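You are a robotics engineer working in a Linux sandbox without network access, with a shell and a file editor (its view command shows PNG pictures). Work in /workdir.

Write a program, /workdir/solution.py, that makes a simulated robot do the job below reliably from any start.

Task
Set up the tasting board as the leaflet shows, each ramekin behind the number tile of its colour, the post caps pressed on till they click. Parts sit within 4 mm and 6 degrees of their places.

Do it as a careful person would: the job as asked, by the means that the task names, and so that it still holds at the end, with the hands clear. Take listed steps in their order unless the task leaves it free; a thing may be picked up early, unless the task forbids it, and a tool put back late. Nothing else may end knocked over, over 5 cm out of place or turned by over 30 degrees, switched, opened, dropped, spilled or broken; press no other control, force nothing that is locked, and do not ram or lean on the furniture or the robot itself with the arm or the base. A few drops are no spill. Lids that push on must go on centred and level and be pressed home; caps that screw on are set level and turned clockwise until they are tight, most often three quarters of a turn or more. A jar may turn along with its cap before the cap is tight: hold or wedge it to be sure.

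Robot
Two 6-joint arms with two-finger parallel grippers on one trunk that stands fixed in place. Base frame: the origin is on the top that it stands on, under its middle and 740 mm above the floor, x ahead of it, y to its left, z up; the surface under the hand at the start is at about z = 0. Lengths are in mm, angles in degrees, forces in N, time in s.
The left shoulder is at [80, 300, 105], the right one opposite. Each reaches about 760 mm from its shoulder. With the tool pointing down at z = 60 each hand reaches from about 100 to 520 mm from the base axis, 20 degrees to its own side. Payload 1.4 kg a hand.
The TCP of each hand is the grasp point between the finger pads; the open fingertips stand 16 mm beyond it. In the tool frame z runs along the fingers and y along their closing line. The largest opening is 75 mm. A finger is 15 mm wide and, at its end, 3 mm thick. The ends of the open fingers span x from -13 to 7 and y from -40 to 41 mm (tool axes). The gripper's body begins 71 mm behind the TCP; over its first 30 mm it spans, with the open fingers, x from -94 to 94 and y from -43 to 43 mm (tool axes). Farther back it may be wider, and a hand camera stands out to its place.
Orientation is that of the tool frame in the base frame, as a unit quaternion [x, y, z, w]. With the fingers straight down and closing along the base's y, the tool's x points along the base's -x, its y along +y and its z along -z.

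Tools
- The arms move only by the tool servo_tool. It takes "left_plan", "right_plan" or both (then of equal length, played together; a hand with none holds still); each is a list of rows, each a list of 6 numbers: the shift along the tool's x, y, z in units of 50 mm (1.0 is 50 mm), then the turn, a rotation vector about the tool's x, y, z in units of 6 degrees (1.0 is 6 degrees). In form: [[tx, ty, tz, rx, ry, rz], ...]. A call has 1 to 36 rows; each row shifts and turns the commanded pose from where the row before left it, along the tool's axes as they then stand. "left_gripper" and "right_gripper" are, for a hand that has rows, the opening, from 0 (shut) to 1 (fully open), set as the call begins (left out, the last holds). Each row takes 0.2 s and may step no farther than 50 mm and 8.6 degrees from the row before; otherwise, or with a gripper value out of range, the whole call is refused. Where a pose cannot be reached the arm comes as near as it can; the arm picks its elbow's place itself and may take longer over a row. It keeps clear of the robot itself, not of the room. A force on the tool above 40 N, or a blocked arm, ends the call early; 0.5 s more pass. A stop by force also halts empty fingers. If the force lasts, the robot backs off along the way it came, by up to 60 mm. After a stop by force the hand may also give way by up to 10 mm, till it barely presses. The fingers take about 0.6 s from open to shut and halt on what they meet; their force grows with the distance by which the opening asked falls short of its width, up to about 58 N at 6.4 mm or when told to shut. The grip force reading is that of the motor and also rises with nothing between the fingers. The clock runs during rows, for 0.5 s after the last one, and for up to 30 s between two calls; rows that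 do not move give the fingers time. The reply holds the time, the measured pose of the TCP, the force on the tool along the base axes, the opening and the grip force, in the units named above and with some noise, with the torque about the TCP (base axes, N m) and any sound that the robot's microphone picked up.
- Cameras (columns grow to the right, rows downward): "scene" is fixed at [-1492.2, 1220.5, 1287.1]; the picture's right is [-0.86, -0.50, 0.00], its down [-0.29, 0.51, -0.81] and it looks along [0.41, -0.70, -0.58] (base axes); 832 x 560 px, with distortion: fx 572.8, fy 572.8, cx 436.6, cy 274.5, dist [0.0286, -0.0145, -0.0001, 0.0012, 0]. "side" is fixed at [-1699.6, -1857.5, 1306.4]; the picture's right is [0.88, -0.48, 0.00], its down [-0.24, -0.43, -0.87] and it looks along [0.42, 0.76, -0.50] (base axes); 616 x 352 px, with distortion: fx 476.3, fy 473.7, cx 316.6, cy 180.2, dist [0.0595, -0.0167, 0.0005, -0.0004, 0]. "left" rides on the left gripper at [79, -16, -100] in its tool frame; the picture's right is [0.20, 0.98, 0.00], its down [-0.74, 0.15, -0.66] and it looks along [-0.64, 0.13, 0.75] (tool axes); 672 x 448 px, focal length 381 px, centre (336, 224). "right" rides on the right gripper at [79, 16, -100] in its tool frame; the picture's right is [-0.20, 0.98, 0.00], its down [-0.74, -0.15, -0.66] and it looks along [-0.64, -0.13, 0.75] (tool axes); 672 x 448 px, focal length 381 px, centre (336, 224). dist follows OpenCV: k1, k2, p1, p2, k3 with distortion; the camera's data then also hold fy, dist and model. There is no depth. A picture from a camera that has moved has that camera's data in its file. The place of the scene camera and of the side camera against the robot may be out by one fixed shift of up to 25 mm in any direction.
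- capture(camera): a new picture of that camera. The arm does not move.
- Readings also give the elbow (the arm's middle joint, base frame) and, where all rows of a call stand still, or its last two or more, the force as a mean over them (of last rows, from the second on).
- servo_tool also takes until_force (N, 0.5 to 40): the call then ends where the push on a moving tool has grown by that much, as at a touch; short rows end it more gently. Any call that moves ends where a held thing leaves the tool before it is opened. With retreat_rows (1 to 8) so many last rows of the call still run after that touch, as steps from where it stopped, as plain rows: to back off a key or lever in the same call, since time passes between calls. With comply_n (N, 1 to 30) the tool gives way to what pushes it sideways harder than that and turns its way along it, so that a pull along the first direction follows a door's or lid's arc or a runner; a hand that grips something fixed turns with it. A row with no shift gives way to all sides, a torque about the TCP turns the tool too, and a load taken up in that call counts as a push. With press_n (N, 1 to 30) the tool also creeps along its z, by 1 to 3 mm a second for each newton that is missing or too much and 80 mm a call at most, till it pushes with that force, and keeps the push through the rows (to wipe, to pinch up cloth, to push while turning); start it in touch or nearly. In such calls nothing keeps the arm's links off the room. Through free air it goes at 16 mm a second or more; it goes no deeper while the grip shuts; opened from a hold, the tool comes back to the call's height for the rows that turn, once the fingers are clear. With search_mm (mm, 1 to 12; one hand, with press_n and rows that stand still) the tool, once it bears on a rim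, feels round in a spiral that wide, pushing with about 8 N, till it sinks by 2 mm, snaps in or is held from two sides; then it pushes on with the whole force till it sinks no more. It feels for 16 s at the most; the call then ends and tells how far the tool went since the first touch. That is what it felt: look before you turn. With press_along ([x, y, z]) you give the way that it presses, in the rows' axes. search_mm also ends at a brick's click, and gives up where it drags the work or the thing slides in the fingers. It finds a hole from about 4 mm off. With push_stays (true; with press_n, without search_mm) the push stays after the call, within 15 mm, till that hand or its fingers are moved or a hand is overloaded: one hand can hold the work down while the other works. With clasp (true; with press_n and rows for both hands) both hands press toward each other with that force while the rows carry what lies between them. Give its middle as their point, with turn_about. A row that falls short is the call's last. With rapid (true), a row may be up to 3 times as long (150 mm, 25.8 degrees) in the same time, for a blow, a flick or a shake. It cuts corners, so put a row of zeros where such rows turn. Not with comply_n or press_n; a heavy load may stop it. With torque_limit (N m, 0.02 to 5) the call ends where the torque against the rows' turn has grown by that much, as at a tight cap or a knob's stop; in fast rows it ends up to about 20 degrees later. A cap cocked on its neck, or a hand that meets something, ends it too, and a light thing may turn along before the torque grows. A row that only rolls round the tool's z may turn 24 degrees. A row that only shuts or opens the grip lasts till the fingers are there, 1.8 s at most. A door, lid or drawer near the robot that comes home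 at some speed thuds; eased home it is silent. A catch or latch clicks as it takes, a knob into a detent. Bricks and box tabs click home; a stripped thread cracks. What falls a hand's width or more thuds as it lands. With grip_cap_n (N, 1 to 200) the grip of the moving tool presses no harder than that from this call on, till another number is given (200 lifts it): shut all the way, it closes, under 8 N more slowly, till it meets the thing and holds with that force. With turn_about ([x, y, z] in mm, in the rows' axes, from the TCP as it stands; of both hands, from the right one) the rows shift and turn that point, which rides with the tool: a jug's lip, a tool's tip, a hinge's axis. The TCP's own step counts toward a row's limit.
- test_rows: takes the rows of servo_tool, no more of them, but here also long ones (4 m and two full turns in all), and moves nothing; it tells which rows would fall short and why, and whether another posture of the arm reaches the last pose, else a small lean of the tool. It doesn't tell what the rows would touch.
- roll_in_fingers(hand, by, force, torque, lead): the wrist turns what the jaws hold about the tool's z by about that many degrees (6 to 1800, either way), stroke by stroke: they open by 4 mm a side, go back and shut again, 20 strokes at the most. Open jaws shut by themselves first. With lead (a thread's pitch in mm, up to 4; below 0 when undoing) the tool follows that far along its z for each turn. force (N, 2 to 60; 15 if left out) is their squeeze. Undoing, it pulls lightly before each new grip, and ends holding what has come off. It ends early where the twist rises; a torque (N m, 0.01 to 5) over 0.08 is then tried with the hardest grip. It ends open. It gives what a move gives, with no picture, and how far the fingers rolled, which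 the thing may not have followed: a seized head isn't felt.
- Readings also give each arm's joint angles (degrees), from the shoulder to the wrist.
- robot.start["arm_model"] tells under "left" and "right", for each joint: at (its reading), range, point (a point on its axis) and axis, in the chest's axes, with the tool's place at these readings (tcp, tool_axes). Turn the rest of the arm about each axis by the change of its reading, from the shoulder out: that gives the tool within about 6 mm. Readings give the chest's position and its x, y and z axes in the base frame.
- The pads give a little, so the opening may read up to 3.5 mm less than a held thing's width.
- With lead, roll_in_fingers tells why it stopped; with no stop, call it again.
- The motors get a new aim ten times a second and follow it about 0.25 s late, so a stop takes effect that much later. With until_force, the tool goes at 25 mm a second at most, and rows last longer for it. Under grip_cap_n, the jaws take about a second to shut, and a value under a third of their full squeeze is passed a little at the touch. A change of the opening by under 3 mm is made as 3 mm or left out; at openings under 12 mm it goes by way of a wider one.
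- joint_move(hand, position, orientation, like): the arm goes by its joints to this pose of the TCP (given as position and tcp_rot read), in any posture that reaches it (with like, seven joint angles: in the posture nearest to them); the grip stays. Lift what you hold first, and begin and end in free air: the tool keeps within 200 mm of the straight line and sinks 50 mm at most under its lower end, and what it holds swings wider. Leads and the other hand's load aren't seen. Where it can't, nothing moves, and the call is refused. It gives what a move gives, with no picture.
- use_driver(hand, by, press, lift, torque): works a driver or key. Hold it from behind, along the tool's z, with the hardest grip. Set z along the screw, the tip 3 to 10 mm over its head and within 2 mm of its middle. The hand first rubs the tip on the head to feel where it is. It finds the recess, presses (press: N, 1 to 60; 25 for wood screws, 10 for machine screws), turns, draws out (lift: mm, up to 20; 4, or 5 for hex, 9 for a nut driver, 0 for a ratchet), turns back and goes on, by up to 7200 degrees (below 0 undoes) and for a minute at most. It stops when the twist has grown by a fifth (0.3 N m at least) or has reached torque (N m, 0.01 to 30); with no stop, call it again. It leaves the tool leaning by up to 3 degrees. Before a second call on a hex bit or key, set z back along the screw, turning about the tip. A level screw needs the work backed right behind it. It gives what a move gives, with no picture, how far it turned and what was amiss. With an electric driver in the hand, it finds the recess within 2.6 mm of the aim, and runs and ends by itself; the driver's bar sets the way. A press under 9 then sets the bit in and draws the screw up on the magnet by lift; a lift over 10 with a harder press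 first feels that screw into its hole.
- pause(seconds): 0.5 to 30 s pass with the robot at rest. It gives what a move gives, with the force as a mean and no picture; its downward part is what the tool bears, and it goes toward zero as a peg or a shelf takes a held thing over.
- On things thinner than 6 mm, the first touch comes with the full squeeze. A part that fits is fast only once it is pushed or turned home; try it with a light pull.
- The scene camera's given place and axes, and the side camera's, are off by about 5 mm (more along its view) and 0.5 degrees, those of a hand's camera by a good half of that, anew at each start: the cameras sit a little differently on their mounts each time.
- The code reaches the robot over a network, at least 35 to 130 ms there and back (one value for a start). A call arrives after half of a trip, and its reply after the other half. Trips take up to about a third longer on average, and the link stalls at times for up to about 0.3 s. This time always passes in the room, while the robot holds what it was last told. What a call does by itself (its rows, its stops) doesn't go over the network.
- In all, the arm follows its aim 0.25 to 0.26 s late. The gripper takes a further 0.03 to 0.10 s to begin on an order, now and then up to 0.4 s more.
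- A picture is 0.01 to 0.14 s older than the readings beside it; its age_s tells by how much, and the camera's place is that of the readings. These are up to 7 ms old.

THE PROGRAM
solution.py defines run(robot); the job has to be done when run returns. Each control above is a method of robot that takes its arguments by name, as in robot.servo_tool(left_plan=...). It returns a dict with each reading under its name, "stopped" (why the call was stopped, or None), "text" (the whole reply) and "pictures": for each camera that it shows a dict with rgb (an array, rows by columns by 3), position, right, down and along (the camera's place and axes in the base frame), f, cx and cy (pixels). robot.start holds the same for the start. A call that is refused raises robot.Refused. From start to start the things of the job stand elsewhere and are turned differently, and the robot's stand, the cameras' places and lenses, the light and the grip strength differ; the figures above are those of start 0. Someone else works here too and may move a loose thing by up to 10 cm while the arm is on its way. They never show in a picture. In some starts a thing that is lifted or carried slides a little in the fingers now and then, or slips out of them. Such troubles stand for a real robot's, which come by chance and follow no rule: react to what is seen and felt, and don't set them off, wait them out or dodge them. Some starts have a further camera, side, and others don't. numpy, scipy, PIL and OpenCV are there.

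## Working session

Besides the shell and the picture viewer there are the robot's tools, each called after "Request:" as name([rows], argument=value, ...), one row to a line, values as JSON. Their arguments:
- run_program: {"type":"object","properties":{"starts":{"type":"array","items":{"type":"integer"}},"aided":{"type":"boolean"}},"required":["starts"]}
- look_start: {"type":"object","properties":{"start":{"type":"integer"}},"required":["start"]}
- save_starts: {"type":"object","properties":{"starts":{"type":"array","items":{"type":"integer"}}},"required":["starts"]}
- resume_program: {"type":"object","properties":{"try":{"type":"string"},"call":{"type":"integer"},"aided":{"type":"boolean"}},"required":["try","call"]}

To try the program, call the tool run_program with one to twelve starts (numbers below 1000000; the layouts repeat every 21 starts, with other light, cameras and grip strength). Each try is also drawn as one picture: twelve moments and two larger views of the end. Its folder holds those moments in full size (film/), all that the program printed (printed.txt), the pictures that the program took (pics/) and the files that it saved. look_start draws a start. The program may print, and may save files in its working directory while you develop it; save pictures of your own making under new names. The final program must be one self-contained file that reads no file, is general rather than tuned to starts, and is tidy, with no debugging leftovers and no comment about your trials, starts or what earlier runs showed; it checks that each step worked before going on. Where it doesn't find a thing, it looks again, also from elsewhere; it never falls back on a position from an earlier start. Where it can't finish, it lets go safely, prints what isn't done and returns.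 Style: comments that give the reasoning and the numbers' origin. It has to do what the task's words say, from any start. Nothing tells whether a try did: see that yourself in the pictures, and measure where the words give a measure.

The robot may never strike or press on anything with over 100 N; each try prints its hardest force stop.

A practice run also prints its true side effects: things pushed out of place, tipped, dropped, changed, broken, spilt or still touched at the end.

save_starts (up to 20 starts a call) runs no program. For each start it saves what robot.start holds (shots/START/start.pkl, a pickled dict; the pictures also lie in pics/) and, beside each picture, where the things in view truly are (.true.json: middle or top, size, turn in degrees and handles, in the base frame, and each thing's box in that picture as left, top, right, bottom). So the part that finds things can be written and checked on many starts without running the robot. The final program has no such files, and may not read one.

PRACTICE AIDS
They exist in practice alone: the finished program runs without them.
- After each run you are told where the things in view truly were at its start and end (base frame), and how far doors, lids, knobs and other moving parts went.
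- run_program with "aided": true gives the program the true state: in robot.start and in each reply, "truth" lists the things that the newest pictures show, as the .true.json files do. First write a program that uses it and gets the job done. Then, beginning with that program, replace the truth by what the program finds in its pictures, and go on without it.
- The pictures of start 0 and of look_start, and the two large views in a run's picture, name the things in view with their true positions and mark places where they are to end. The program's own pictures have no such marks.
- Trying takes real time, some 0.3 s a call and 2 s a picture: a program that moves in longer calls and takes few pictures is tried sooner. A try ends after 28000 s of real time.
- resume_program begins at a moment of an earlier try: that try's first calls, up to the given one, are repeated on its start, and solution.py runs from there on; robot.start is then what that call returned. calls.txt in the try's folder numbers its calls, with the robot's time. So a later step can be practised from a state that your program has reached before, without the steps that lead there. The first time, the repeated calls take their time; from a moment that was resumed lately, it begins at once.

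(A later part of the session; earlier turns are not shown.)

```bash
cd /workdir; cat dev/brief.sh; bash dev/brief.sh 023_start38 376 394 170; echo; bash dev/brief.sh 023_start41 432 482 170;  grep -A24 Traceback runs/023_start21/log.txt | tail -8; grep -A30 Traceback runs/023_start38/log.txt | tail -12
```

```text
#!/bin/bash
# brief.sh run from to : compact log
awk -v a=$2 -v b=$3 '$1>=a && $1<=b' /workdir/runs/$1/log.txt | grep -v "travel \|let_go\| ease " | sed -E 's/ dq\[[^]]*\]//; s/ err\[[^]]*\]//; s/(LOOK . [^ ]+ [^ ]+ [^ ]+) .* (E\[)/\1 \2/; s/ +/ /g; s/truth in board/T/' | cut -c1-${4:-150}
376 LOOK r board:82/104(s16) spoon:66/74 rail:55/65~ E[2.03 0.15 15.04 | -0.60 -0.77 0.00] sig[0.21 0.33 0.17]
377 l follow n1 F [-2 1 -2] E[0.79 -0.48 14.22 | -0.22 -0.31 0.00]
378 l follow n1 F [-6 5 -5] E[-1.65 -1.22 13.44 | -0.11 0.38 0.00]
379 l follow n1 F [ 0 0 -2] E[-1.15 0.30 15.01 | 0.13 0.18 0.00]
380 l follow n1 F [-2 1 -3] E[-0.89 -0.70 15.12 | -0.05 0.12 -0.00]
381 l follow n1 F [ 0 1 -2] E[-0.75 0.29 15.47 | 0.16 0.06 -0.00]
381 peck left cap at[156. 52. 86.] 10
382 l follow n1 F [-7 5 0] E[-0.81 -0.94 1.44 | -0.32 1.42 -0.00]
382 peck -> True
383 l follow n1 F [ 10 -10 2] E[2.97 5.18 3.08 | -0.10 -0.78 -0.00]
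384 l push 4 F [-7 5 5] E[1.81 3.39 0.64 | 0.12 -0.36 0.00]
384 press left cap at[156. 52. 86.]
385 l push 9 F [-9 6 9] E[1.38 4.05 -1.21 | 0.29 -0.02 -0.00]
386 TEXT None ['heard: snap']
386 l push 14 F [-9 6 15] E[-0.49 3.23 -3.89 | 0.04 0.76 -0.00]
390 LOOK l rail:87/88~ spoon:69/79~ post:51/79 E[1.23 2.30 7.00 | -1.76 -0.10 -0.00] sig[0.58 0.56 0.3 ]
390 TROUBLE the cap doesn't go all the way down
390 MISHAP the cap doesn't go all the way down
391 l grip (0, 60) -> 19.7 F [-12 10 -7] 
391 unload left cap
392 l follow n1 F [-14 11 -6] 
393 inspect cap
394 r follow n3 F [2 0 0] 

433 r follow n5 F [-1 -1 -2] E[7.43 0.18 23.14 | -0.47 -0.09 0.00]
434 LOOK r rail:104/106 spoon:59/71 spoonS:51/54 E[7.73 -1.11 23.69 | -1.01 -0.17 -0.00] sig[0.62 0.19 0.35]
435 r follow n1 F [2 2 0] E[4.27 1.83 18.86 | 0.55 -0.39 -0.00]
436 r follow n1 F [-1 0 -2] E[-2.42 -5.67 16.59 | -1.10 1.04 0.00]
437 r follow n1 F [-3 -1 -3] E[-0.15 -0.82 17.85 | -0.11 0.27 0.00]
438 LOOK r rail:103/104 board:52/53 spoonS:48/50 E[-1.10 -0.75 18.15 | -0.78 0.42 0.00] sig[0.58 0.2 0.33]
438 watch right cap at[156. 52. 86.] 10
439 l follow n1 F [ 3 -4 3] E[-1.07 -0.67 18.21 | -0.79 0.43 0.00]
440 LOOK l rail:65/72 spoon:47/64 spoonS:26/28 E[-0.59 0.29 18.03 | 0.53 0.03 -0.00] sig[0.25 0.2 0.18]
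440 peck right cap at[156. 52. 86.] 10
441 r follow n1 F [-9 -3 3] E[-0.14 0.76 1.46 | -1.51 0.80 0.00]
441 peck -> True
442 r follow n1 F [10 3 3] E[0.47 2.83 2.78 | 0.38 -0.34 0.00]
443 r push 4 F [-5 0 9] E[1.21 1.55 0.90 | 0.02 -0.23 -0.00]
443 press right cap at[156. 52. 86.]
444 TEXT None ['heard: snap']
444 r push 9 F [-5 -1 14] E[1.20 1.18 -0.50 | -0.33 -0.10 0.00]
448 LOOK r rail:97/99~ board:50/52~(s15) spoonS:49/51 E[1.16 1.42 8.20 | -0.90 0.06 -0.00] sig[0.6 0.27 0.37]
448 TROUBLE the cap doesn't go all the way down
448 MISHAP the cap doesn't go all the way down
449 r grip (0, 60) -> 19.4 F [-12 -2 -5] 
449 unload right cap
450 r follow n1 F [-13 0 -8] 
451 inspect cap
452 l follow n3 F [-1 0 -1] 
453 LOOK l post:15/70! rail:6/50! board:41/45 ramekin2:52/78 spoonS:20/25 ramekin3:23/70! ramekin1:40/54~ cap:53/55 
453 inspect -> 0.97
454 LOOK r rail:23/104! post:12/40! spoonS:40/43 board:37/37 cap:47/51 
454 put right cap at[226. 204. 0.]
454 make_room left
455 l follow n3 F [0 0 0] E[475.28 -11.87 106.28 | -1.49 0.37 -0.00]
456 r follow n5 F [ 2 -12 10] E[76.31 32.46 107.70 | 13.52 -15.43 0.00]
457 LOOK r cap:38/46~ E[76.26 35.69 106.60 | -0.94 -11.64 -0.00] sig[1.37 1.29 1.11]
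459 r follow n9 F [ 5 2 10] E[-10.93 38.93 73.51 | 13.38 -0.63 0.00]
460 r push 4 F [ 0 -8 15] E[-11.18 40.41 71.67 | 13.80 -0.74 -0.00]
461 r push 9 F [-1 -9 20] E[-11.09 41.10 65.68 | 13.82 -1.03 0.00]
463 LOOK r tile2:21/21 cap:29/42 E[-9.22 42.88 76.73 | 14.89 -0.57 -0.00] sig[1.17 1.19 0.29]
465 r grip (35.6,) -> 35.6 F [-1 -3 0] E[-9.22 42.88 76.73 | 14.89 -0.57 -0.00]
466 r follow n3 F [-2 -9 -1] E[-9.22 42.88 76.73 | 14.89 -0.57 -0.00]
467 LOOK r cap:55/74 tile2:18/18 E[-24.25 40.08 76.43 | 14.40 -0.56 -0.00] sig[1.09 1.21 0.27]
467 ==== PLAN cap t=1023 real=1977 wait=1858 pics=97
467 take right cap grip(w20 p34)
468 r follow n3 F [2 8 0] 
469 LOOK r cap:46/56 tile2:18/19 
470 r follow n3 F [-1 -6 -2] 
471 r follow n3 F [1 6 1] 
472 LOOK r cap:53/80 
473 r follow n1 F [-1 -5 0] 
474 r follow n1 F [0 3 0] 
475 r follow n1 F [ 0 -1 -1] 
476 r grip (0, 60) -> 19.8 F [-1 -3 0] 
476 put right cap at[156. 52. 86.]
477 r follow n1 F [ 0 2 -5] E[-321.49 415.29 2.03 | 15.12 3.27 0.00]
479 TEXT None ['heard: pop, thud, thud, thud, thud']
479 r follow n3 F [ 7 -2 3] E[2.40 0.10 20.80 | 2.54 1.16 -0.00]
480 LOOK r rail:33/139! board:6/129! post:28/58! E[2.48 0.95 19.65 | -10.05 4.30 -0.00] sig[3.2 4.69 4.64]
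480 TROUBLE the board isn't where it was
480 MISHAP the board isn't where it was
481 r grip (0, 60) -> 19.4 F [ 7 -1 3] 
481 unload right cap
481 regain board
481 inspect board
482 l follow n3 F [ 0 -2 0] 
    log(n,*[x for x in map(name,a) if x]);DEPTH[0]+=1
                       ~~~^^^^^^^^
  File "/workdir/dev/harness.py", line 31, in name
    if isinstance(a,Grip): return 'grip(w%d%s p%d)'%(a.width,'L'*a.low,np.arccos(np.clip(-a.tool[2,2],-1,1))/DEG)
                                                             ~~~^~~~~~
TypeError: can't multiply sequence by non-int of type 'numpy.bool'

820 END t=1617 real=2701 wait=2542 pics=172
  File "/workdir/src/h_job.py", line 617, in step
    self.take(hand, part, grip)
    ~~~~~~~~~^^^^^^^^^^^^^^^^^^
  File "/workdir/dev/harness.py", line 144, in g
    log(n,*[x for x in map(name,a) if x]);DEPTH[0]+=1
                       ~~~^^^^^^^^
  File "/workdir/dev/harness.py", line 31, in name
    if isinstance(a,Grip): return 'grip(w%d%s p%d)'%(a.width,'L'*a.low,np.arccos(np.clip(-a.tool[2,2],-1,1))/DEG)
                                                             ~~~^~~~~~
TypeError: can't multiply sequence by non-int of type 'numpy.bool'

759 END t=1890 real=2918 wait=2372 pics=253
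```

```bash
cd /workdir; cat src/g_scout.py
```

```text
from f_plan import *
from scipy.optimize import linear_sum_assignment


# ---------------------------------------------------------------- moving about and looking

class Trouble(Exception):
    """A step did not go as planned."""


class Scout:
    """Moves the arms through free air and keeps the world's picture up to date."""

    # Where things are looked for: as far as the arms reach over the table.
    REGION = np.array([[80, -550], [750, 580]])
    # The share of its outline that a thing must show to count as found; small round ones fit more easily.
    SURE = {"board": 0.6, "leaflet": 0.5, "ramekin": 0.6, "cap": 0.85, "rail": 0.81, "tile stand": 0.76, "spoon": 0.55}

    def __init__(self, robot):
        self.robot = robot
        self.world = World({name: Arm(robot, name, self.hear) for name in HANDS}, robot.start)
        self.hands = list(self.world.hands.values())
        self.views = []

    def hear(self, reply):
        """Takes in both arms' readings."""
        for hand in self.hands:
            hand.arm.read(reply)
            hand.width = hand.arm.width
            self.world.moved(hand, hand.arm.q)

    def play(self, hand, action, *args, **more):
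        """Runs one of the arm's actions."""
        try:
            getattr(hand.arm, action)(*args, **more)
        except self.robot.Refused as refusal:
            hand.arm.stopped = str(refusal)
        if hand.arm.stopped and hand.arm.stopped != "out of reach":
            raise Trouble(f"the {hand.name} arm stopped: {hand.arm.stopped}")

    def move(self, hand, path, **more):
        """Takes the true joint angles through path."""
        if not (hand.room(np.array(path)) > 0).all():
            raise Trouble(f"the {hand.name} arm can't reach")
        self.play(hand, "follow", hand.readings(path), **more)

    def slide(self, hand, tool, **more):
        """Takes the tool to that pose along a straight line."""
        start = self.world.where(hand)
        step = offset(start, tool)
        count = int(np.linalg.norm(step[:3]) / 15) + 1
        self.move(hand, [hand.ik(start @ twist(step * (k + 1) / count)) for k in range(count)], **more)

    def travel(self, hand, goal, height=0, also=(), opening=None):
        """Goes round whatever is in the way, and sets the fingers to the opening. The other arm
        makes room if it has to, also for the further postures in also."""
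        world, other = self.world, self.world.other(hand)
        wanted = np.array([goal, *also])
        if not (hand.room(wanted) > 0).all():
            raise Trouble(f"the {hand.name} arm can't reach")
        with_other, without = (Space(world, hand, other=k, fence=False).clearance(wanted, opening) for k in (True, False))
        crowded = with_other < without.clip(None, 10)
        path = None if crowded.any() else Space(world, hand).route(goal, height)
        if path is None and not world.load(other):
            alone = Space(world, hand, other=False).route(goal, height)
            if alone is not None:
                self.make_room(other, np.vstack([np.linspace(a, b, 4) for a, b in zip([hand.true(), *alone], alone)] + [wanted]))
                path = Space(world, hand).route(goal, height)
        if path is None:
            raise Trouble(f"the {hand.name} arm finds no way")
        self.move(hand, np.repeat(path, 2, 0)[:-1])  # a short rest at each corner, so that it isn't cut
        if opening and abs(hand.width - opening) > 2:
            self.play(hand, "grip", opening)

    def make_room(self, hand, postures=()):
        """Draws an arm back over its own foot, clear of the other arm in all those postures."""
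        world = self.world
        space, side = Space(world, hand, postures=postures), np.sign(hand.chain.base[1])
        Q = np.array([hand.ik(pose(hand.chain.base + turn(2, side * a * DEG) @ [r, 0, z], pointing(side * a * DEG, 18 * DEG)))
                      for a in (0, -20, 15, -40, 30, 50) for r in (240, 195) for z in (190, 160)])
        for q in Q[(hand.room(Q) > 4) & (space.clearance(Q) > 13)][:3]:
            path = Space(world, hand).route(q, 150)
            if path is not None:
                return self.move(hand, np.repeat(path, 2, 0)[:-1])
        raise Trouble(f"the {hand.name} arm can't make room")

    def snap(self, hand):
        return self.world.register(View(self.robot.capture(camera=hand.name)["pictures"][hand.name], hand.name))

    def look(self, hand):
        """Takes a picture and fits all that it shows, large things first, as they tell where the
        camera is. Returns each thing's match."""
        world, view = self.world, self.snap(hand)
        for old in self.views[:-2]:
            old.cache.clear()
        self.views = self.views[-19:] + [view]
        back = inv(world.where(view.eye))
        near = []
        for thing, shape, T in world.placed(world.all("leaflet")):
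            centre = apply(back @ T, shape.centre)
            if -shape.radius < centre[2] < 420 + shape.radius and np.hypot(*centre[:2]) < centre[2] + 1.5 * shape.radius:
                size = world.expect(view, thing).sought
                if size > 8:
                    near.append((size * (0.1 if thing.line()[-1].parent else TRUST.get(thing.kind, 1)), thing))
        near = [thing for _, thing in sorted(near, key=lambda item: -item[0])]
        for thing in near:  # nothing is known for good, least of all what has play in its seat
            world.reset(thing, PLAY[thing.kind]) if thing.seat else world.loosen(thing, 1e-4 * self.slack(thing))
        before, tries = world.save(), []
        for shaken in (False, True):  # if things aren't where they should be, it may be the camera that isn't
            if shaken:
                world.restore(before)
                world.shake(view)
            matches = {thing: self.track(view, thing) for thing in near}
            odd = sum(m.sought > 30 and (m.strayed or not m.good) for m in matches.values())
            tries.append((sum(m.found for m in matches.values()) - 15 * odd - 20 * shaken, matches, world.save()))
            if not odd:
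                break
        _, matches, after = max(tries, key=lambda item: item[0])
        world.restore(after)
        for thing, match in matches.items():
            if match.sought > 20:
                thing.misses = 0 if match.good else thing.misses + (match.share < 0.45)
        return matches

    def slack(self, thing):
        """How far a thing may have gone unnoticed: slid in the fingers, shaken in its seat or nudged."""
        if isinstance(thing.parent, Hand):
            return carried(np.diag(np.square([3, 0.2, 3, 0.01, 0.1, 0.01])), thing.T)
        spin = thing.kind not in ("ramekin", "cap") or thing.T[2, 2] < 0.9
        return carried(doubt(0.8, 2, 3 * spin, 0.8) if thing.parent else doubt(4, 0.05, 2 * spin, 0.05), pose(R=thing.T[:3, :3]))

    def track(self, view, thing):
        """Fits a thing where it is expected, or else near there."""
        world = self.world
        match, strayed = world.expect(view, thing).run(world.rng), False
        if match.sought > 12 and (match.share < 0.7 or match.surprise > 12):
            wide = world.expect(view, thing, self.slack(thing)).run(world.rng)
            better = wide.found > match.found + 0.12 * wide.sought + 3 or match.surprise > 20
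            if better and wide.share > 0.62 and wide.surprise < 20 and wide.found > 25:
                world.loosen(thing, self.slack(thing))
                match, strayed = wide, True
        match.strayed = strayed
        match.good = match.share > 0.5 and match.found > 10 and match.surprise < 25
        if match.good:
            world.accept(thing, match)
        return match

    def peer(self, target, worth, near, far, hands, floor=0, postures=()):
        """Looks at the target from the posture that is worth most. worth(camera, visible) rates a
        camera pose, where visible(points) tells which of them it would show."""
        world, choices = self.world, []
        for hand in hands:
            space = Space(world, hand, postures=postures)
            Q = space.vantages(target, near, far, floor)[:80]
            solids, own = Solids(world.placed() + world.body(world.other(hand))), space.fingers()
            for q, camera in zip(Q, hand.fk(Q) @ hand.camera.T):
                def visible(points):
                    X = apply(inv(camera), points)
                    seen = self.views[-1].inside(self.views[-1].project(X), 20) & (X[:, 2] > 60)
                    seen[seen] = ~(own.hide(np.zeros(3), X[seen], 4) | solids.hide(camera[:3, 3], points[seen], -0.7))
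                    return seen
                way = np.linalg.norm((q - hand.true()) * Space.LEVER)
                choices.append((worth(camera, visible) * (1 - way / 8000), hand, q))
        for value, hand, q in sorted(choices, key=lambda choice: -choice[0])[:3]:
            path = Space(world, hand).route(q, 150) if value > 0 else None
            if path is not None:
                self.move(hand, np.repeat(path, 2, 0)[:-1])
                return self.look(hand)
        return None

    def idle(self):
        return [hand for hand in self.hands if not self.world.load(hand)]

    def unseen(self, points, views):
        """Which of the points none of the views shows from near enough."""
        solids, left = Solids(self.world.placed()), np.ones(len(points), bool)
        for view in views:
            camera = self.world.where(view.eye)
            X = apply(inv(camera), points)
            left &= ~(view.inside(view.project(X), 25) & (X[:, 2] > 60) & (X[:, 2] < 420)
                      & ~Solids(view.hands).hide(np.zeros(3), X, 6) & ~solids.hide(camera[:3, 3], points, 0))
        return left

    def locate(self, thing, views, region, yaws, rests, sure):
        """Searches the views for a thing, along with what it holds, in each of the ways it may rest."""
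        world, own = self.world, thing.shape
        thing.lost = True
        held = [Piece(apply(world.between(thing, t)[0], p.corners), p.smooth) for t in world.things if thing in t.line()[1:]
                for p in (STEM if t.kind == "spoon" else t.shape).pieces]
        thing.shape = Shape(own.pieces + held, own.rims) if held else own
        before, round_ = world.save(), thing.kind in ("ramekin", "cap") and len(rests) == 1
        places = world.sweep(thing.shape, views, *region, [0, 0] if round_ else yaws, rests)
        spread = doubt(4, 0.05, 2 * (not round_), 0.1) if len(rests) == 1 else doubt(3, 5, 5)
        found, sought = world.choose(thing, places, spread, views) if places else (0, 0)
        thing.shape, guess = own, thing.T
        thing.lost = found < max(25, sure * sought)
        if thing.lost:
            world.restore(before)
        else:
            world.turf.append(apply(thing.T, own.corners))
        return guess, found / max(sought, 25)

    def find(self, thing, views, region, yaws, rests=(np.eye(4),), looks=8):
        """Locates a thing, and looks from elsewhere for as long as it isn't sure of it."""
        grid = np.stack(np.meshgrid(*[np.arange(a, b, 25) for a, b in region.T], [8, 28]), -1).reshape(-1, 3)
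        grid = grid[Solids(self.world.placed([thing])).gap(grid).min(0) > 0]
        views, thing.lost = list(views), True
        for attempt in range(looks + 1):
            sure = self.SURE.get(thing.kind, 0.68) - 0.014 * attempt  # the more is seen, the likelier the best fit is it
            guess, share = self.locate(thing, views[-4 * (len(rests) > 1):], region, yaws, rests, sure) if views else (None, 0)
            if not thing.lost:
                return views
            points = grid[self.unseen(grid, views)]
            if share > 0.5 and (attempt % 2 == 0 or not len(points)):
                points = apply(guess, thing.shape.skin[1][:, :3]) + [0, 0, 2]
            elif not len(points):
                points = np.vstack([grid, [*region.mean(0), 55]])
            about = self.world.rng.choice(points) if views else points.mean(0)
            if attempt < looks:
                self.show(points, points[np.linalg.norm(points - about, axis=1) < 130].mean(0), views)
        raise Trouble(f"the {thing.kind} can't be found")

    def fresh(self, camera, target, views):
        """How new the camera's direction onto the target is, from 0 to 1."""
        ways = [unit(self.world.where(view.eye)[:3, 3] - target) for view in views]
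        return min([1] + [np.linalg.norm(unit(camera[:3, 3] - target) - way) for way in ways])

    def show(self, points, target, views):
        """Adds a view of the target that shows many of the points from near by."""
        def worth(camera, visible):
            nearness = 1 / np.linalg.norm(points - camera[:3, 3], axis=1).clip(250, None) ** 2
            return min(0.4, 0.05 + self.fresh(camera, target, views)) * (visible(points) @ nearness)

        # What hasn't been found yet may stand anywhere, so the hand stays above the tallest thing.
        if self.peer(target, worth, 200, 400, self.idle(), 160) is not None:
            views.append(self.views[-1])

    def inspect(self, thing, looks=2, enough=0.6):
        """Looks at a thing from near by, and from other sides till that share of its outline has
        been seen. Returns the largest share and the views."""
        world, best, views = self.world, 0, []
        points = apply(world.where(thing), thing.shape.surface)
        points = points[world.rng.permutation(len(points))[:40]]
        middle = points.mean(0)

        def worth(camera, visible):
            return self.fresh(camera, middle, views) * visible(points).mean() / max(200, np.linalg.norm(camera[:3, 3] - middle))

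        for _ in range(looks):
            matches = self.peer(middle, worth, 150, 330, self.idle()) if best < enough else None
            if matches is not None:
                views.append(self.views[-1])
                best = max([best] + [m.found / max(m.sought, 20) for t, m in matches.items() if t is thing])
        return best, views

    def gauge(self, spoon):
        """Measures how a spoon is turned about its stem. That shows to a degree from above or from
        half the side, and hardly at all from the front. A surprise calls for a second look."""
        world, views = self.world, []

        def worth(camera, visible):
            ray = apply(inv(bowl), camera[:3, 3])
            side, top, front = np.abs(unit(ray))
            clear = visible(apply(bowl, 1.2 * OVAL[::4])).mean() ** 3 * self.fresh(camera, bowl[:3, 3], views)
            return clear * (side * min(1, 3 * front) + 0.5 * top ** 2) / max(190, np.linalg.norm(ray))

        for _ in range(3):
            before, bowl = spoon.T, world.where(spoon) @ BOWL
            world.loosen(spoon, doubt(0, 0.3, 4))
            if self.peer(bowl[:3, 3], worth, 140, 330, self.idle()) is not None:
                views.append(self.views[-1])
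                spins = [spoon.T @ flat(0, 0, 0, a * DEG) for a in range(0, 360, 20)]
                found, sought = world.choose(spoon, spins, carried(doubt(0.3, 0.7, 7, 0.3), pose(R=before[:3, :3].T)), views)
                if found > max(20, 0.6 * sought) and abs(offset(before, spoon.T)[5]) < 10 * DEG:
                    break
        spoon.gauged = True

    def survey(self):
        """Looks the table over from high up and finds all the things of the job."""
        world, views = self.world, []
        for hand in self.hands:
            world.see_fingers(world.register(View(self.robot.start["pictures"][hand.name], hand.name)))
        for hand in self.hands:  # straight up above all that is on the table; that high, the tool has to tip
            T = world.where(hand)
            out = turn(2, np.arctan2(*(T[:3, 3] - hand.chain.base)[1::-1]))
            self.slide(hand, pose([*T[:2, 3], 165], out @ turn(1, -8 * DEG) @ out.T @ T[:3, :3]))
            self.move(hand, [hand.ik(pose(hand.chain.base + [240, 0, 195], pointing(0, 15 * DEG)))])
            self.play(hand, "grip", 3)
        for hand in self.hands:
            side = np.sign(hand.chain.base[1])
            for x, y, z, yaw, pitch in SURVEY:
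                self.move(hand, [hand.chain.ik(pose([x, side * y, z], pointing(side * yaw * DEG, pitch * DEG))) + hand.error(hand.now)])
                views.append(self.snap(hand))
            world.see_fingers(views[-3])
        self.views = views[:]
        self.take_stock(views)

    def take_stock(self, views):
        world = self.world
        # The board ties the two arms together. Until it has, each arm's views are searched apart.
        facing = np.radians([-135, -45])  # its slots are towards the robot
        self.board = world.add(Thing("board", np.eye(4)), doubt(25, 0.05, 4, 0.1))
        self.board.lost = True
        places = [T for name in HANDS for T in world.sweep(self.board.shape, [v for v in views if v.hand == name],
                                                           (200, -300), (650, 300), facing, count=2)]
        found, sought = world.choose(self.board, places, doubt(25, 0.05, 4, 0.1), views)
        self.board.lost = False
        if found < 0.55 * sought:
            views = self.find(self.board, [], self.REGION, facing)
        world.turf.append(apply(self.board.T, self.board.shape.corners))
        world.confirm(self.board, views, len(views))
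        behind = apply(self.board.T, [0, 100, 0])[:2] + [[-60, -110], [60, 110]]
        leaflet = world.add(Thing("leaflet", self.board.T @ pose([0, 72, 0])), doubt(10, 0.05, 3, 0.1))
        views = self.find(leaflet, views, behind, heading(self.board.T) + np.radians([-15, 15]))
        for kind in ("rail", "tile stand", "post stand", "spoon stand") + ("ramekin",) * 4 + ("cap",) * 2:
            thing = world.add(Thing(kind, np.eye(4)), doubt(4, 0.05, 2, 0.1))
            for seat in SEATS.get(kind.removesuffix(" stand"), []) * kind.endswith(" stand"):
                world.add(Thing(kind.split()[0], seat, thing), doubt(0.4, 3 if kind == "spoon stand" else 0.7, 1.5, 0.2))
            views = self.find(thing, views, self.REGION, [-np.pi, 0])
        for spoon in world.all("spoon"):
            world.choose(spoon, [spoon.T @ flat(0, 0, 0, a * DEG) for a in range(0, 360, 45)], doubt(0.4, 3, 15, 0.2), views)
        for kind in ("ramekin", "tile"):
            self.tell_colours(world.all(kind), views)

    def tints(self, thing, views, points=None):
        """How much greener and bluer than red (log ratios) the views show those points of a thing,
        by default its sides."""
        world, pixels = self.world, np.zeros((0, 3))
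        if points is None:
            points = thing.shape.pieces[-1].skin(3)
            points = points[(points[:, 2] > 12) & (points[:, 2] < 30)]
        for view in views:
            back = inv(world.where(view.eye))
            T = back @ world.where(thing)
            X = apply(T, points[~thing.shape.solid.hide(inv(T)[:3, 3], points, -0.5)])
            X = X[view.inside(view.project(X)) & (X[:, 2] > 30)]
            others = Solids([(owner, shape, back @ U) for owner, shape, U in world.placed([thing])] + view.hands)
            u, v = view.project(X[~others.hide(np.zeros(3), X, 2)]).round().astype(int).T
            pixels = np.vstack([pixels, np.log(view.rgb[v, u] + 8.0)])
        return pixels[:, 1:] - pixels[:, :1]

    def tell_ends(self, part, views):
        """A fallen tile or ramekin has much the same outline either way up. Its top is where the
        digit or the white inside stands out from its colour."""
        body = np.median(self.tints(part, views), 0)
        flip = pose([0, 0, 2 * part.shape.centre[2]], turn(1, np.pi))
        ends = [np.linalg.norm(self.tints(part, views, apply(T, TOPS[part.kind])) - body, axis=1) for T in (np.eye(4), flip)]
        top, foot = (np.append(end, [0.25] * 5).mean() for end in ends)  # an end that isn't seen counts as middling
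        if foot > top:
            self.world.choose(part, [part.T @ flip], doubt(1, 2, 2), views)

    def tell_colours(self, things, views):
        """Gives each of four things the column of its colour. Taking off the mean of the four
        takes off the camera's colour cast."""
        for thing in things:
            if len(self.tints(thing, views)) < 30:
                views = views + self.inspect(thing)[1]
        tints = np.array([np.median(self.tints(thing, views), 0) for thing in things])
        unlike = (((tints - tints.mean(0))[:, None] - (TINTS - TINTS.mean(0))) ** 2).sum(2)
        for k, column in zip(*linear_sum_assignment(unlike)):
            things[k].colour = int(column)


# How far a part may have wobbled in its seat on the board since it was last seen.
PLAY = {"ramekin": doubt(0.3, 0.1, 0, 0.05), "post": doubt(0.1, 0.5, 0.5, 0.05), "rail": doubt(0.7, 0.05, 0.2, 0.05),
        "cap": doubt(0.7, 0.3, 0, 0.05), "spoon": doubt(0.2, 0.7, 1, 0.05), "tile": doubt(0.2, 1, 0.3, 0.05)}
# The left tool's place, bearing and pitch for a first look at the table; the right one mirrors them.
SURVEY = ((300, 200, 200, -35, 22), (300, 120, 190, -5, 15), (230, 130, 170, -75, 5),
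          (205, 260, 170, -15, 10), (250, 380, 180, 30, 12), (290, 310, 200, 0, 22))
# Points on a ramekin's opening, and on the upper half of the digit that a tile has on both faces.
TOPS = {"ramekin": np.vstack([ring(r, 16) for r in (9, 17)]) + [0, 0, 34.2],
        "tile": np.array([[x, y, z] for x in range(-4, 5, 2) for y in (-2.8, 2.8) for z in range(25, 32, 2)])}
# The leaflet has red with tile 1 on the left, then yellow with 2, green with 3 and blue with 4.
TINTS = np.array([[-1.1, -1.2], [-0.3, -1.3], [0.2, -0.3], [0.1, 0.6]])
```

```bash
cd /workdir; cat src/b_arm.py src/f_plan.py
```

```text
from a_geom import *


# ---------------------------------------------------------------- driving a soft arm

class Arm:
    """Drives one arm in joint space through servo_tool's rows and makes up for joint friction.

    A joint only follows once its command leads it by a certain angle. That lead is learnt for
    either direction after every free move and added to the next commands. At rest the command
    goes back to the middle between the two leads, so that the joint neither creeps nor pushes."""

    STIFFNESS = np.array([80, 80, 80, 10, 10, 10.0])  # N m per radian, from force against sag

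    def __init__(self, robot, hand, hear):
        self.robot, self.hand, self.hear = robot, hand, hear
        self.chain = Chain(robot.start, hand)
        self.read(robot.start)
        self.aim, self.learnt = self.q.copy(), np.zeros((2, 6))
        self.settled = np.inf  # how many moves have shown where the command lies since it was lost
        self.stopped, self.clicked = None, False

    def read(self, reply):
        R = Rotation.from_quat(reply[self.hand + "_tcp_rot"]).as_matrix()
        self.q = self.chain.fit(pose(reply[self.hand + "_position"], R), reply[self.hand + "_joint angles"])
        self.width = reply[self.hand + "_gripper_width"]
        if reply.get("stopped"):  # a stop puts both arms' commands on their tools
            self.aim, self.settled = self.q.copy(), 0

    def lead(self, q, way):
        """How far the command must lead each joint to move it down (-1) or up (+1), or to hold
        it (0). The shoulder's friction grows with its load."""
        friction = np.array([0.44, 0.34 + 0.15 * abs(self.chain.weight(q)[1]), 1.05, 1.3, 1.0, 0.95]) * DEG
        return way * friction + (self.learnt[0] * (1 - way) + self.learnt[1] * (1 + way)) / 2

    def send(self, aims, **more):
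        """Plays commanded joint angles, one row each."""
        self.stopped = None
        for batch in np.array_split(aims, 1 + (len(aims) - 1) // 36):
            T = self.chain.fk(np.vstack([self.aim, batch]))
            rows = offset(T[:-1], T[1:]) / np.repeat([50, 6 * DEG], 3)
            reply = self.robot.servo_tool(**{self.hand + "_plan": rows.tolist()}, **more)
            self.aim = batch[-1]
            self.hear(reply)
            self.clicked |= any(sound in reply["text"].partition("heard:")[2] for sound in ("click", "snap"))
            if reply["stopped"]:
                self.stopped = reply["stopped"]
                break
            if "out of reach" in reply["text"]:  # a row that falls short shifts all the later ones
                self.aim, self.settled, self.stopped = self.q + self.lead(self.q, 0), 0, "out of reach"
                break

    def rows(self, aims, mm):
        """Splits the way through the commanded joint angles into rows of at most mm and 7 degrees."""
        out, last = [], self.aim
        for aim in np.clip(aims, self.chain.limits[:, 0] + DEG, self.chain.limits[:, 1] - DEG):
            step = offset(self.chain.fk(last), self.chain.fk(aim))
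            size = max(np.linalg.norm(step[:3]) / mm, np.linalg.norm(step[3:]) / (7 * DEG),
                       np.abs(aim - last).max() / (min(7, mm / 4) * DEG))
            out += list(np.linspace(last, aim, int(size) + 2)[1:])
            last = aim
        return np.array(out)

    def follow(self, path, mm=32, free=True):
        """Moves the joint readings through path. A move that may end in touch with something
        is not free: it teaches nothing about friction, and its push stays."""
        aims, at, ways, since = [], self.q.copy(), np.zeros(6), self.q.copy()
        for q in path:
            way = np.where(np.abs(q - at) > 0.01 * DEG, np.sign(q - at), ways)
            since = np.where(way != ways, at, since)
            if not aims:  # take up most of the slack first, so that all joints set off together
                aims.append(self.aim + 0.8 * (at + self.lead(at, way) - self.aim) * np.abs(way))
            aims.append(np.where(way, q + self.lead(q, way), self.aim))
            at, ways = q, way
        self.send(self.rows(aims + [aims[-1]] * 2 + [np.where(ways, at + self.lead(at, 0), self.aim)] * free, mm))
        if free and not self.stopped:
            far = np.abs(at - since) > 2 * DEG
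            surprise = (at - self.q) * np.abs(ways)
            if self.settled < 3 and far.sum() > 2:
                self.settled += 1
                self.aim = self.aim - surprise * far / self.settled
            else:  # friction changes from place to place, so a long move tells less than a short one
                self.learnt[(ways > 0).astype(int), np.arange(6)] += surprise * np.where(far, 0.4, 0.65)

    def ease(self):
        """Takes all push out of the joints."""
        self.send(self.rows([self.q + self.lead(self.q, 0)], 10))

    def push(self, point, newtons):
        """Leans on what lies under that point of the hand, with a force straight down."""
        give = self.chain.jacobian(self.q, point)[2] * -newtons / 1000 / self.STIFFNESS
        aim = self.q + give + self.lead(self.q, np.sign(give) * [0, 1, 1, 0, 0, 0])
        self.send(self.rows([aim] * 3, 4))

    def grip(self, mm, force=200):
        """Sets the opening, and waits the second that the fingers may take."""
        self.send(np.tile(self.aim, (5, 1)), grip_cap_n=force,
                  **{self.hand + "_gripper": float(np.clip(mm / 75, 0, 1))})
from e_world import *
from scipy.sparse.csgraph import shortest_path


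# ---------------------------------------------------------------- planning

def raised(T, by):
    return shifted(T, np.multiply.outer(by, [0, 0, 1.0]))


class Space:
    """The room that one arm has among the things, the robot's own body and the other arm."""

    LEVER = np.array([500, 500, 400, 260, 190, 100])  # about how far a radian of each joint moves the hand

    def __init__(self, world, hand, without=(), other=True, fence=True, extra=(), postures=()):
        self.world, self.hand, self.load = world, hand, world.load(hand)
        placed = world.placed([self.load, *without]) + list(extra)
        self.feet = feet = [(None, FOOT, h.parent.T @ pose(h.chain.base)) for h in world.hands.values()]
        self.solids = Solids(placed + feet + [(None, TRUNK, np.eye(4))])
        self.solids.bar([[0, 0, 1, 0]])
        self.solids.bar(Solids([(t, t.shape, t.T) for t in world.all("leaflet") if t.lost]).planes)
        if other:  # the robot would swerve by itself if its arms came much nearer
            self.solids.bar(Solids(world.body(world.other(hand))).planes, 18)
        for q in postures:  # where the other arm is about to go
            self.solids.bar(Solids(world.body(world.other(hand), q)).planes, 22)
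        if fence:  # away from the job's things, the neighbours' may stand; their jars are 75 mm tall
            turf = np.vstack(world.turf + [apply(T, FOOT.corners) for _, _, T in feet])[:, :2]
            self.solids.bar([[[-x, -y, 0, 45 - d], [0, 0, 1, -90]] for x, y, d in ConvexHull(turf).equations])

    def clearance(self, Q, width=None, reach=20):
        """Millimetres to spare in each posture. The fingers may come 3 mm nearer than the rest."""
        parts = self.world.body(self.hand, Q, width)[:-1]
        if self.load and width is None:
            parts.append((self.load, self.load.shape, self.hand.fk(Q) @ self.load.T))
        spare = [3 * (shape not in FINGERS.values()) for _, shape, _ in parts]
        return np.min([self.solids.gaps(shape, T, reach + 3) - s for (_, shape, T), s in zip(parts, spare)], 0)

    def route(self, goal, height=0):
        """Postures to pass on the way to the goal, keeping 14 mm from everything except near the
        two ends, and by preference above that height. None if there is no way."""
        hand, rng = self.hand, self.world.rng
        ends = np.array([hand.true(), goal])
        tools, tight = hand.fk(ends), self.clearance(ends)
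        inward = unit((hand.chain.base - tools[:, :3, 3]) * [1, 1, 0])

        def open_way(Q, margin):
            far = np.abs((Q[:, None] - ends) * self.LEVER).max(2)
            return self.clearance(Q, reach=margin) >= np.minimum(margin, (tight - 1 + 0.2 * far).min(1))

        nodes, verdicts = ends, {}
        for margin, count, scatter in ((14, 50, 1), (14, 150, 2), (8, 200, 2), (4, 300, 3), (min(3, tight.min() - 2), 200, 2)):
            more = [hand.ik(raised(tools, z)) for z in (15, 35, 70, 120)] + [ends - [0, a * DEG, 0, 0, 0, 0] for a in (5, 10, 20)]
            more += [hand.ik(shifted(raised(tools, z), inward * d)) for z in (35, 100) for d in (70, 140, 220)]
            share = (rng.uniform(-0.2, 1.2, (count, 1)) + rng.normal(0, 0.25 * (scatter - 1), (count, 6))).clip(0, 1)
            noise = rng.standard_normal((count, 6)) * [3, 6, 8, 8, 4, 4] * scatter - [0, 10, 0, 0, 0, 0]
            more = np.vstack(more + [ends[0] + share * (ends[1] - ends[0]) + noise * DEG])
            more = more[hand.room(more) > 4]
            nodes = np.vstack([nodes, more[open_way(more, margin) & (hand.fk(more)[:, 2, 2] < -0.3)]])
            at = hand.fk(nodes)[:, :3, 3]
            low = (height - np.minimum.outer(at[:, 2], at[:, 2])).clip(0, None)
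            cost = (30 + np.linalg.norm((nodes[:, None] - nodes) * self.LEVER, axis=2)
                    + low / 30 * np.linalg.norm(at[:, None, :2] - at[:, :2], axis=2))
            verdicts = {edge: True for edge, good in verdicts.items() if good}
            for _ in range(70):
                back, path = shortest_path(cost, "D", indices=1, return_predecessors=True)[1], [0]
                while path[-1] > 1 or len(path) == 1:
                    path.append(back[path[-1]])
                if path[-1] < 0:
                    break
                for i, j in zip(path, path[1:]):
                    if (i, j) not in verdicts:
                        steps = int(np.linalg.norm((nodes[i] - nodes[j]) * self.LEVER) / 8) + 2
                        verdicts[i, j] = open_way(np.linspace(nodes[i], nodes[j], steps), margin).all()
                    if not verdicts[i, j]:  # other long legs from these two are likely to be barred as well
                        cost[[i, j]] *= 1.05
                        cost[:, [i, j]] *= 1.05
                        cost[i, j] = cost[j, i] = 0
                        break
                else:
                    return nodes[path[1:]]
        return None

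    def fingers(self):
        """The hand's fingers in the frame of its camera."""
        back = inv(self.world.where(self.hand.camera))
        return Solids([(None, shape, back @ T) for _, shape, T in self.world.body(self.hand)[:4]])

    def vantages(self, target, near, far, floor, count=1500):
        """Random free postures in which the camera has the target in the part of its picture that
        the fingers leave open. The tool is no lower than the floor; the present posture comes first."""
        hand, rng = self.hand, self.world.rng
        self.solids.bar(Solids(self.feet).planes, 18)  # nearer than that, the robot may hold the arm back
        bearing = np.arctan2(*(target - hand.chain.base)[1::-1]) + rng.uniform(-1.6, 1.6, count)
        R = pointing(bearing, rng.uniform(-20, 55, count) * DEG, rng.normal(0, 0.25, count))
        ray = unit(rng.uniform([-0.6, -0.4, 1], [0.6, 0.2, 1], (count, 3))) * rng.uniform(near, far, (count, 1))
        keep = ~self.fingers().hide(np.zeros(3), ray, 9)
        Q = hand.ik(pose(target - (R @ apply(hand.camera.T, ray)[..., None])[..., 0], R)[keep])
        Q = Q[(hand.room(Q) > 5) & (hand.fk(Q)[:, 2, 3] > floor)]
        return np.vstack([hand.true(), Q[self.clearance(Q) > 14]])


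class Grip:
    """A way to hold a part: the fingers close level across that width, on the point at that height
    and shift from its middle, with the tool tipped by pitch towards the bearing."""

    def __init__(self, width, height, bearing, pitch, shift=0, force=60):
        self.width, self.opening, self.force, self.name = width, width + 15, force, (width, bearing, pitch, shift)
        # The pads' last 16 mm do the holding, so the point lies 8 mm beyond the TCP.
        self.tool = pose([shift, 0, height], pointing(bearing * DEG, pitch * DEG)) @ pose([0, 0, -8])
        # A slight pitch shows the camera most; a grip off the middle lets a long part droop.
        self.cost, self.low = 0.04 * abs(pitch - 12) + 0.015 * abs(shift), False


# The fingertips reach up to 9.6 mm below the point that they hold, which sets the heights.
GRIPS = {"ramekin": [Grip(52.7, 22, 0, p) for p in range(0, 56, 6)],
         "post": [Grip(20, 42, 0, p) for p in range(0, 56, 6)],
         "rail": [Grip(24, 11.5, 0, p, x) for p in range(-12, 43, 6) for x in range(-100, 101, 25)],
         "cap": [Grip(20.6, 11.8, 0, p) for p in range(-20, 46, 5)],
         # Held hard by its edges, a spoon's bowl would creep round until it lay flat between the pads.
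         "spoon": [Grip(width, z, b + half, p, 0, force) for width, z, b, most, force in ((24, 114, 90, 60, 20), (8, 87, 0, 70, 60))
                   for half in (0, 180) for p in range(0, most + 1, 5)],
         "tile": [Grip(40, 26, 90, p) for p in range(0, 46, 5)]}
# In how many turns about its upright axis a part looks the same; 0 for round ones.
TURNS = {"ramekin": 0, "post": 4, "rail": 2, "cap": 0, "spoon": 1, "tile": 2}
# Of a part on its side: how high its axis lies, and where it can be held, as width, distance from
# its middle towards its top, and bearing (0 to close across the axis, 90 to close along it).
LYING = {"ramekin": (26.7, [(52.7, 2, 0), (34, 0, 90)]), "post": (9.9, [(20, -16, 0), (20, 0, 0), (20, 12, 0)]),
         "cap": (10.3, [(20.6, 2.9, 0), (20.6, -2.4, 0), (17.8, 0, 90)]), "tile": (2.9, [(40, 6, 0), (36, 0, 90)]),
         "spoon": (4, [(8, -50, 0), (8, -28, 0), (8, -8, 0), (24, 48, 0)])}


def laid(part, T):
    """The pose in which a part lies level along x, with its middle at the origin and the same side
    up as in the pose T."""
    side = np.arctan2(-T[2, 1], -T[2, 0])
    if part.kind in ("post", "tile"):
        faces = np.radians([90, -90, 0, 180][:TURNS[part.kind]])
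        side = faces[np.cos(faces - side).argmax()]
    return pose(R=turn(1, np.pi / 2) @ turn(2, -side)) @ pose([0, 0, -part.shape.centre[2]])


def rescues(part, T):
    """Grips for a part that has fallen to the pose T. In the low ones, the fingertips go only as
    far past it as they can where it lies flat."""
    half, holds = LYING[part.kind]
    grips = []
    for pitch in range(-90, 91, 9):
        tips = 7.6 * np.cos(pitch * DEG) + 5.8 * abs(np.sin(pitch * DEG))
        for height in {0, max(0, tips + 0.5 - half)}:
            for width, shift, bearing in holds:
                for grip in (Grip(width, height, bearing + half_turn, pitch, shift) for half_turn in (0, 180)):
                    grip.tool, grip.opening = inv(laid(part, T)) @ grip.tool, width + 10
                    grip.cost, grip.low = grip.cost + 0.4 * height, height > 0
                    grips.append(grip)
    pads = np.array([grip.tool @ pose([0, grip.width / 2, 0]) for grip in grips])
    return [grip for grip, gap in zip(grips, part.shape.solid.gaps(FINGERS[1], pads, 1)) if gap > -1]


def backed(tool, top):
    """Where the fingertips have come off a part with that top, going up and back."""
    way = [0, 0, 1] - tool[..., :3, 2]
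    return shifted(tool, way / way[..., 2:].clip(1, 2) * np.maximum(top + 28 - tool[..., 2, 3:], 20))


def stances(space, part, T, rise, grips):
    """For each grip, how awkward it is to hold the part at the pose T, to lift it by rise and to
    come and go with open fingers, and the tool's pose for it; the cost is inf where it can't be done."""
    hand, turns = space.hand, TURNS[part.kind] or 24
    tools = T @ pose(R=turn(2, np.arange(turns)[:, None] * 2 * np.pi / turns)) @ [grip.tool for grip in grips]
    away = backed(tools, apply(T, part.shape.corners)[:, 2].max())
    down = raised(tools, [4 * grip.low for grip in grips])  # there the fingertips are meant to touch
    Q = hand.ik(np.array([down, (tools + away) / 2, away, raised(tools, rise / 2), raised(tools, rise)]))
    room, gap = hand.room(Q).min(0), np.full(tools.shape[:2], 8.0)
    able = (room > 5) & (tools[..., 2, 2] < -0.32)
    openings = np.broadcast_to([grip.opening for grip in grips], able.shape)
    for q in Q:
        gap[able] = np.minimum(gap[able], space.clearance(q[able], openings[able], 8))
        able &= gap > 1
    # An unbent wrist keeps its joints apart in what they do, and the hand out of the way.
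    bent = 0.3 * np.abs(Q[0, ..., 5]) + np.abs(Q[0, ..., 4] - np.pi / 2)
    bent += 2 * (50 * DEG - Q[4, ..., 2] - hand.chain.bend).clip(0, None)  # a stretched arm is hard to steer
    cost = np.where(able, 0.1 * (14 - room).clip(0, None) + 0.3 * (8 - gap).clip(0, None) + bent, np.inf)
    return cost.min(0) + [grip.cost / 2 for grip in grips], tools[cost.argmin(0), np.arange(len(grips))]
```

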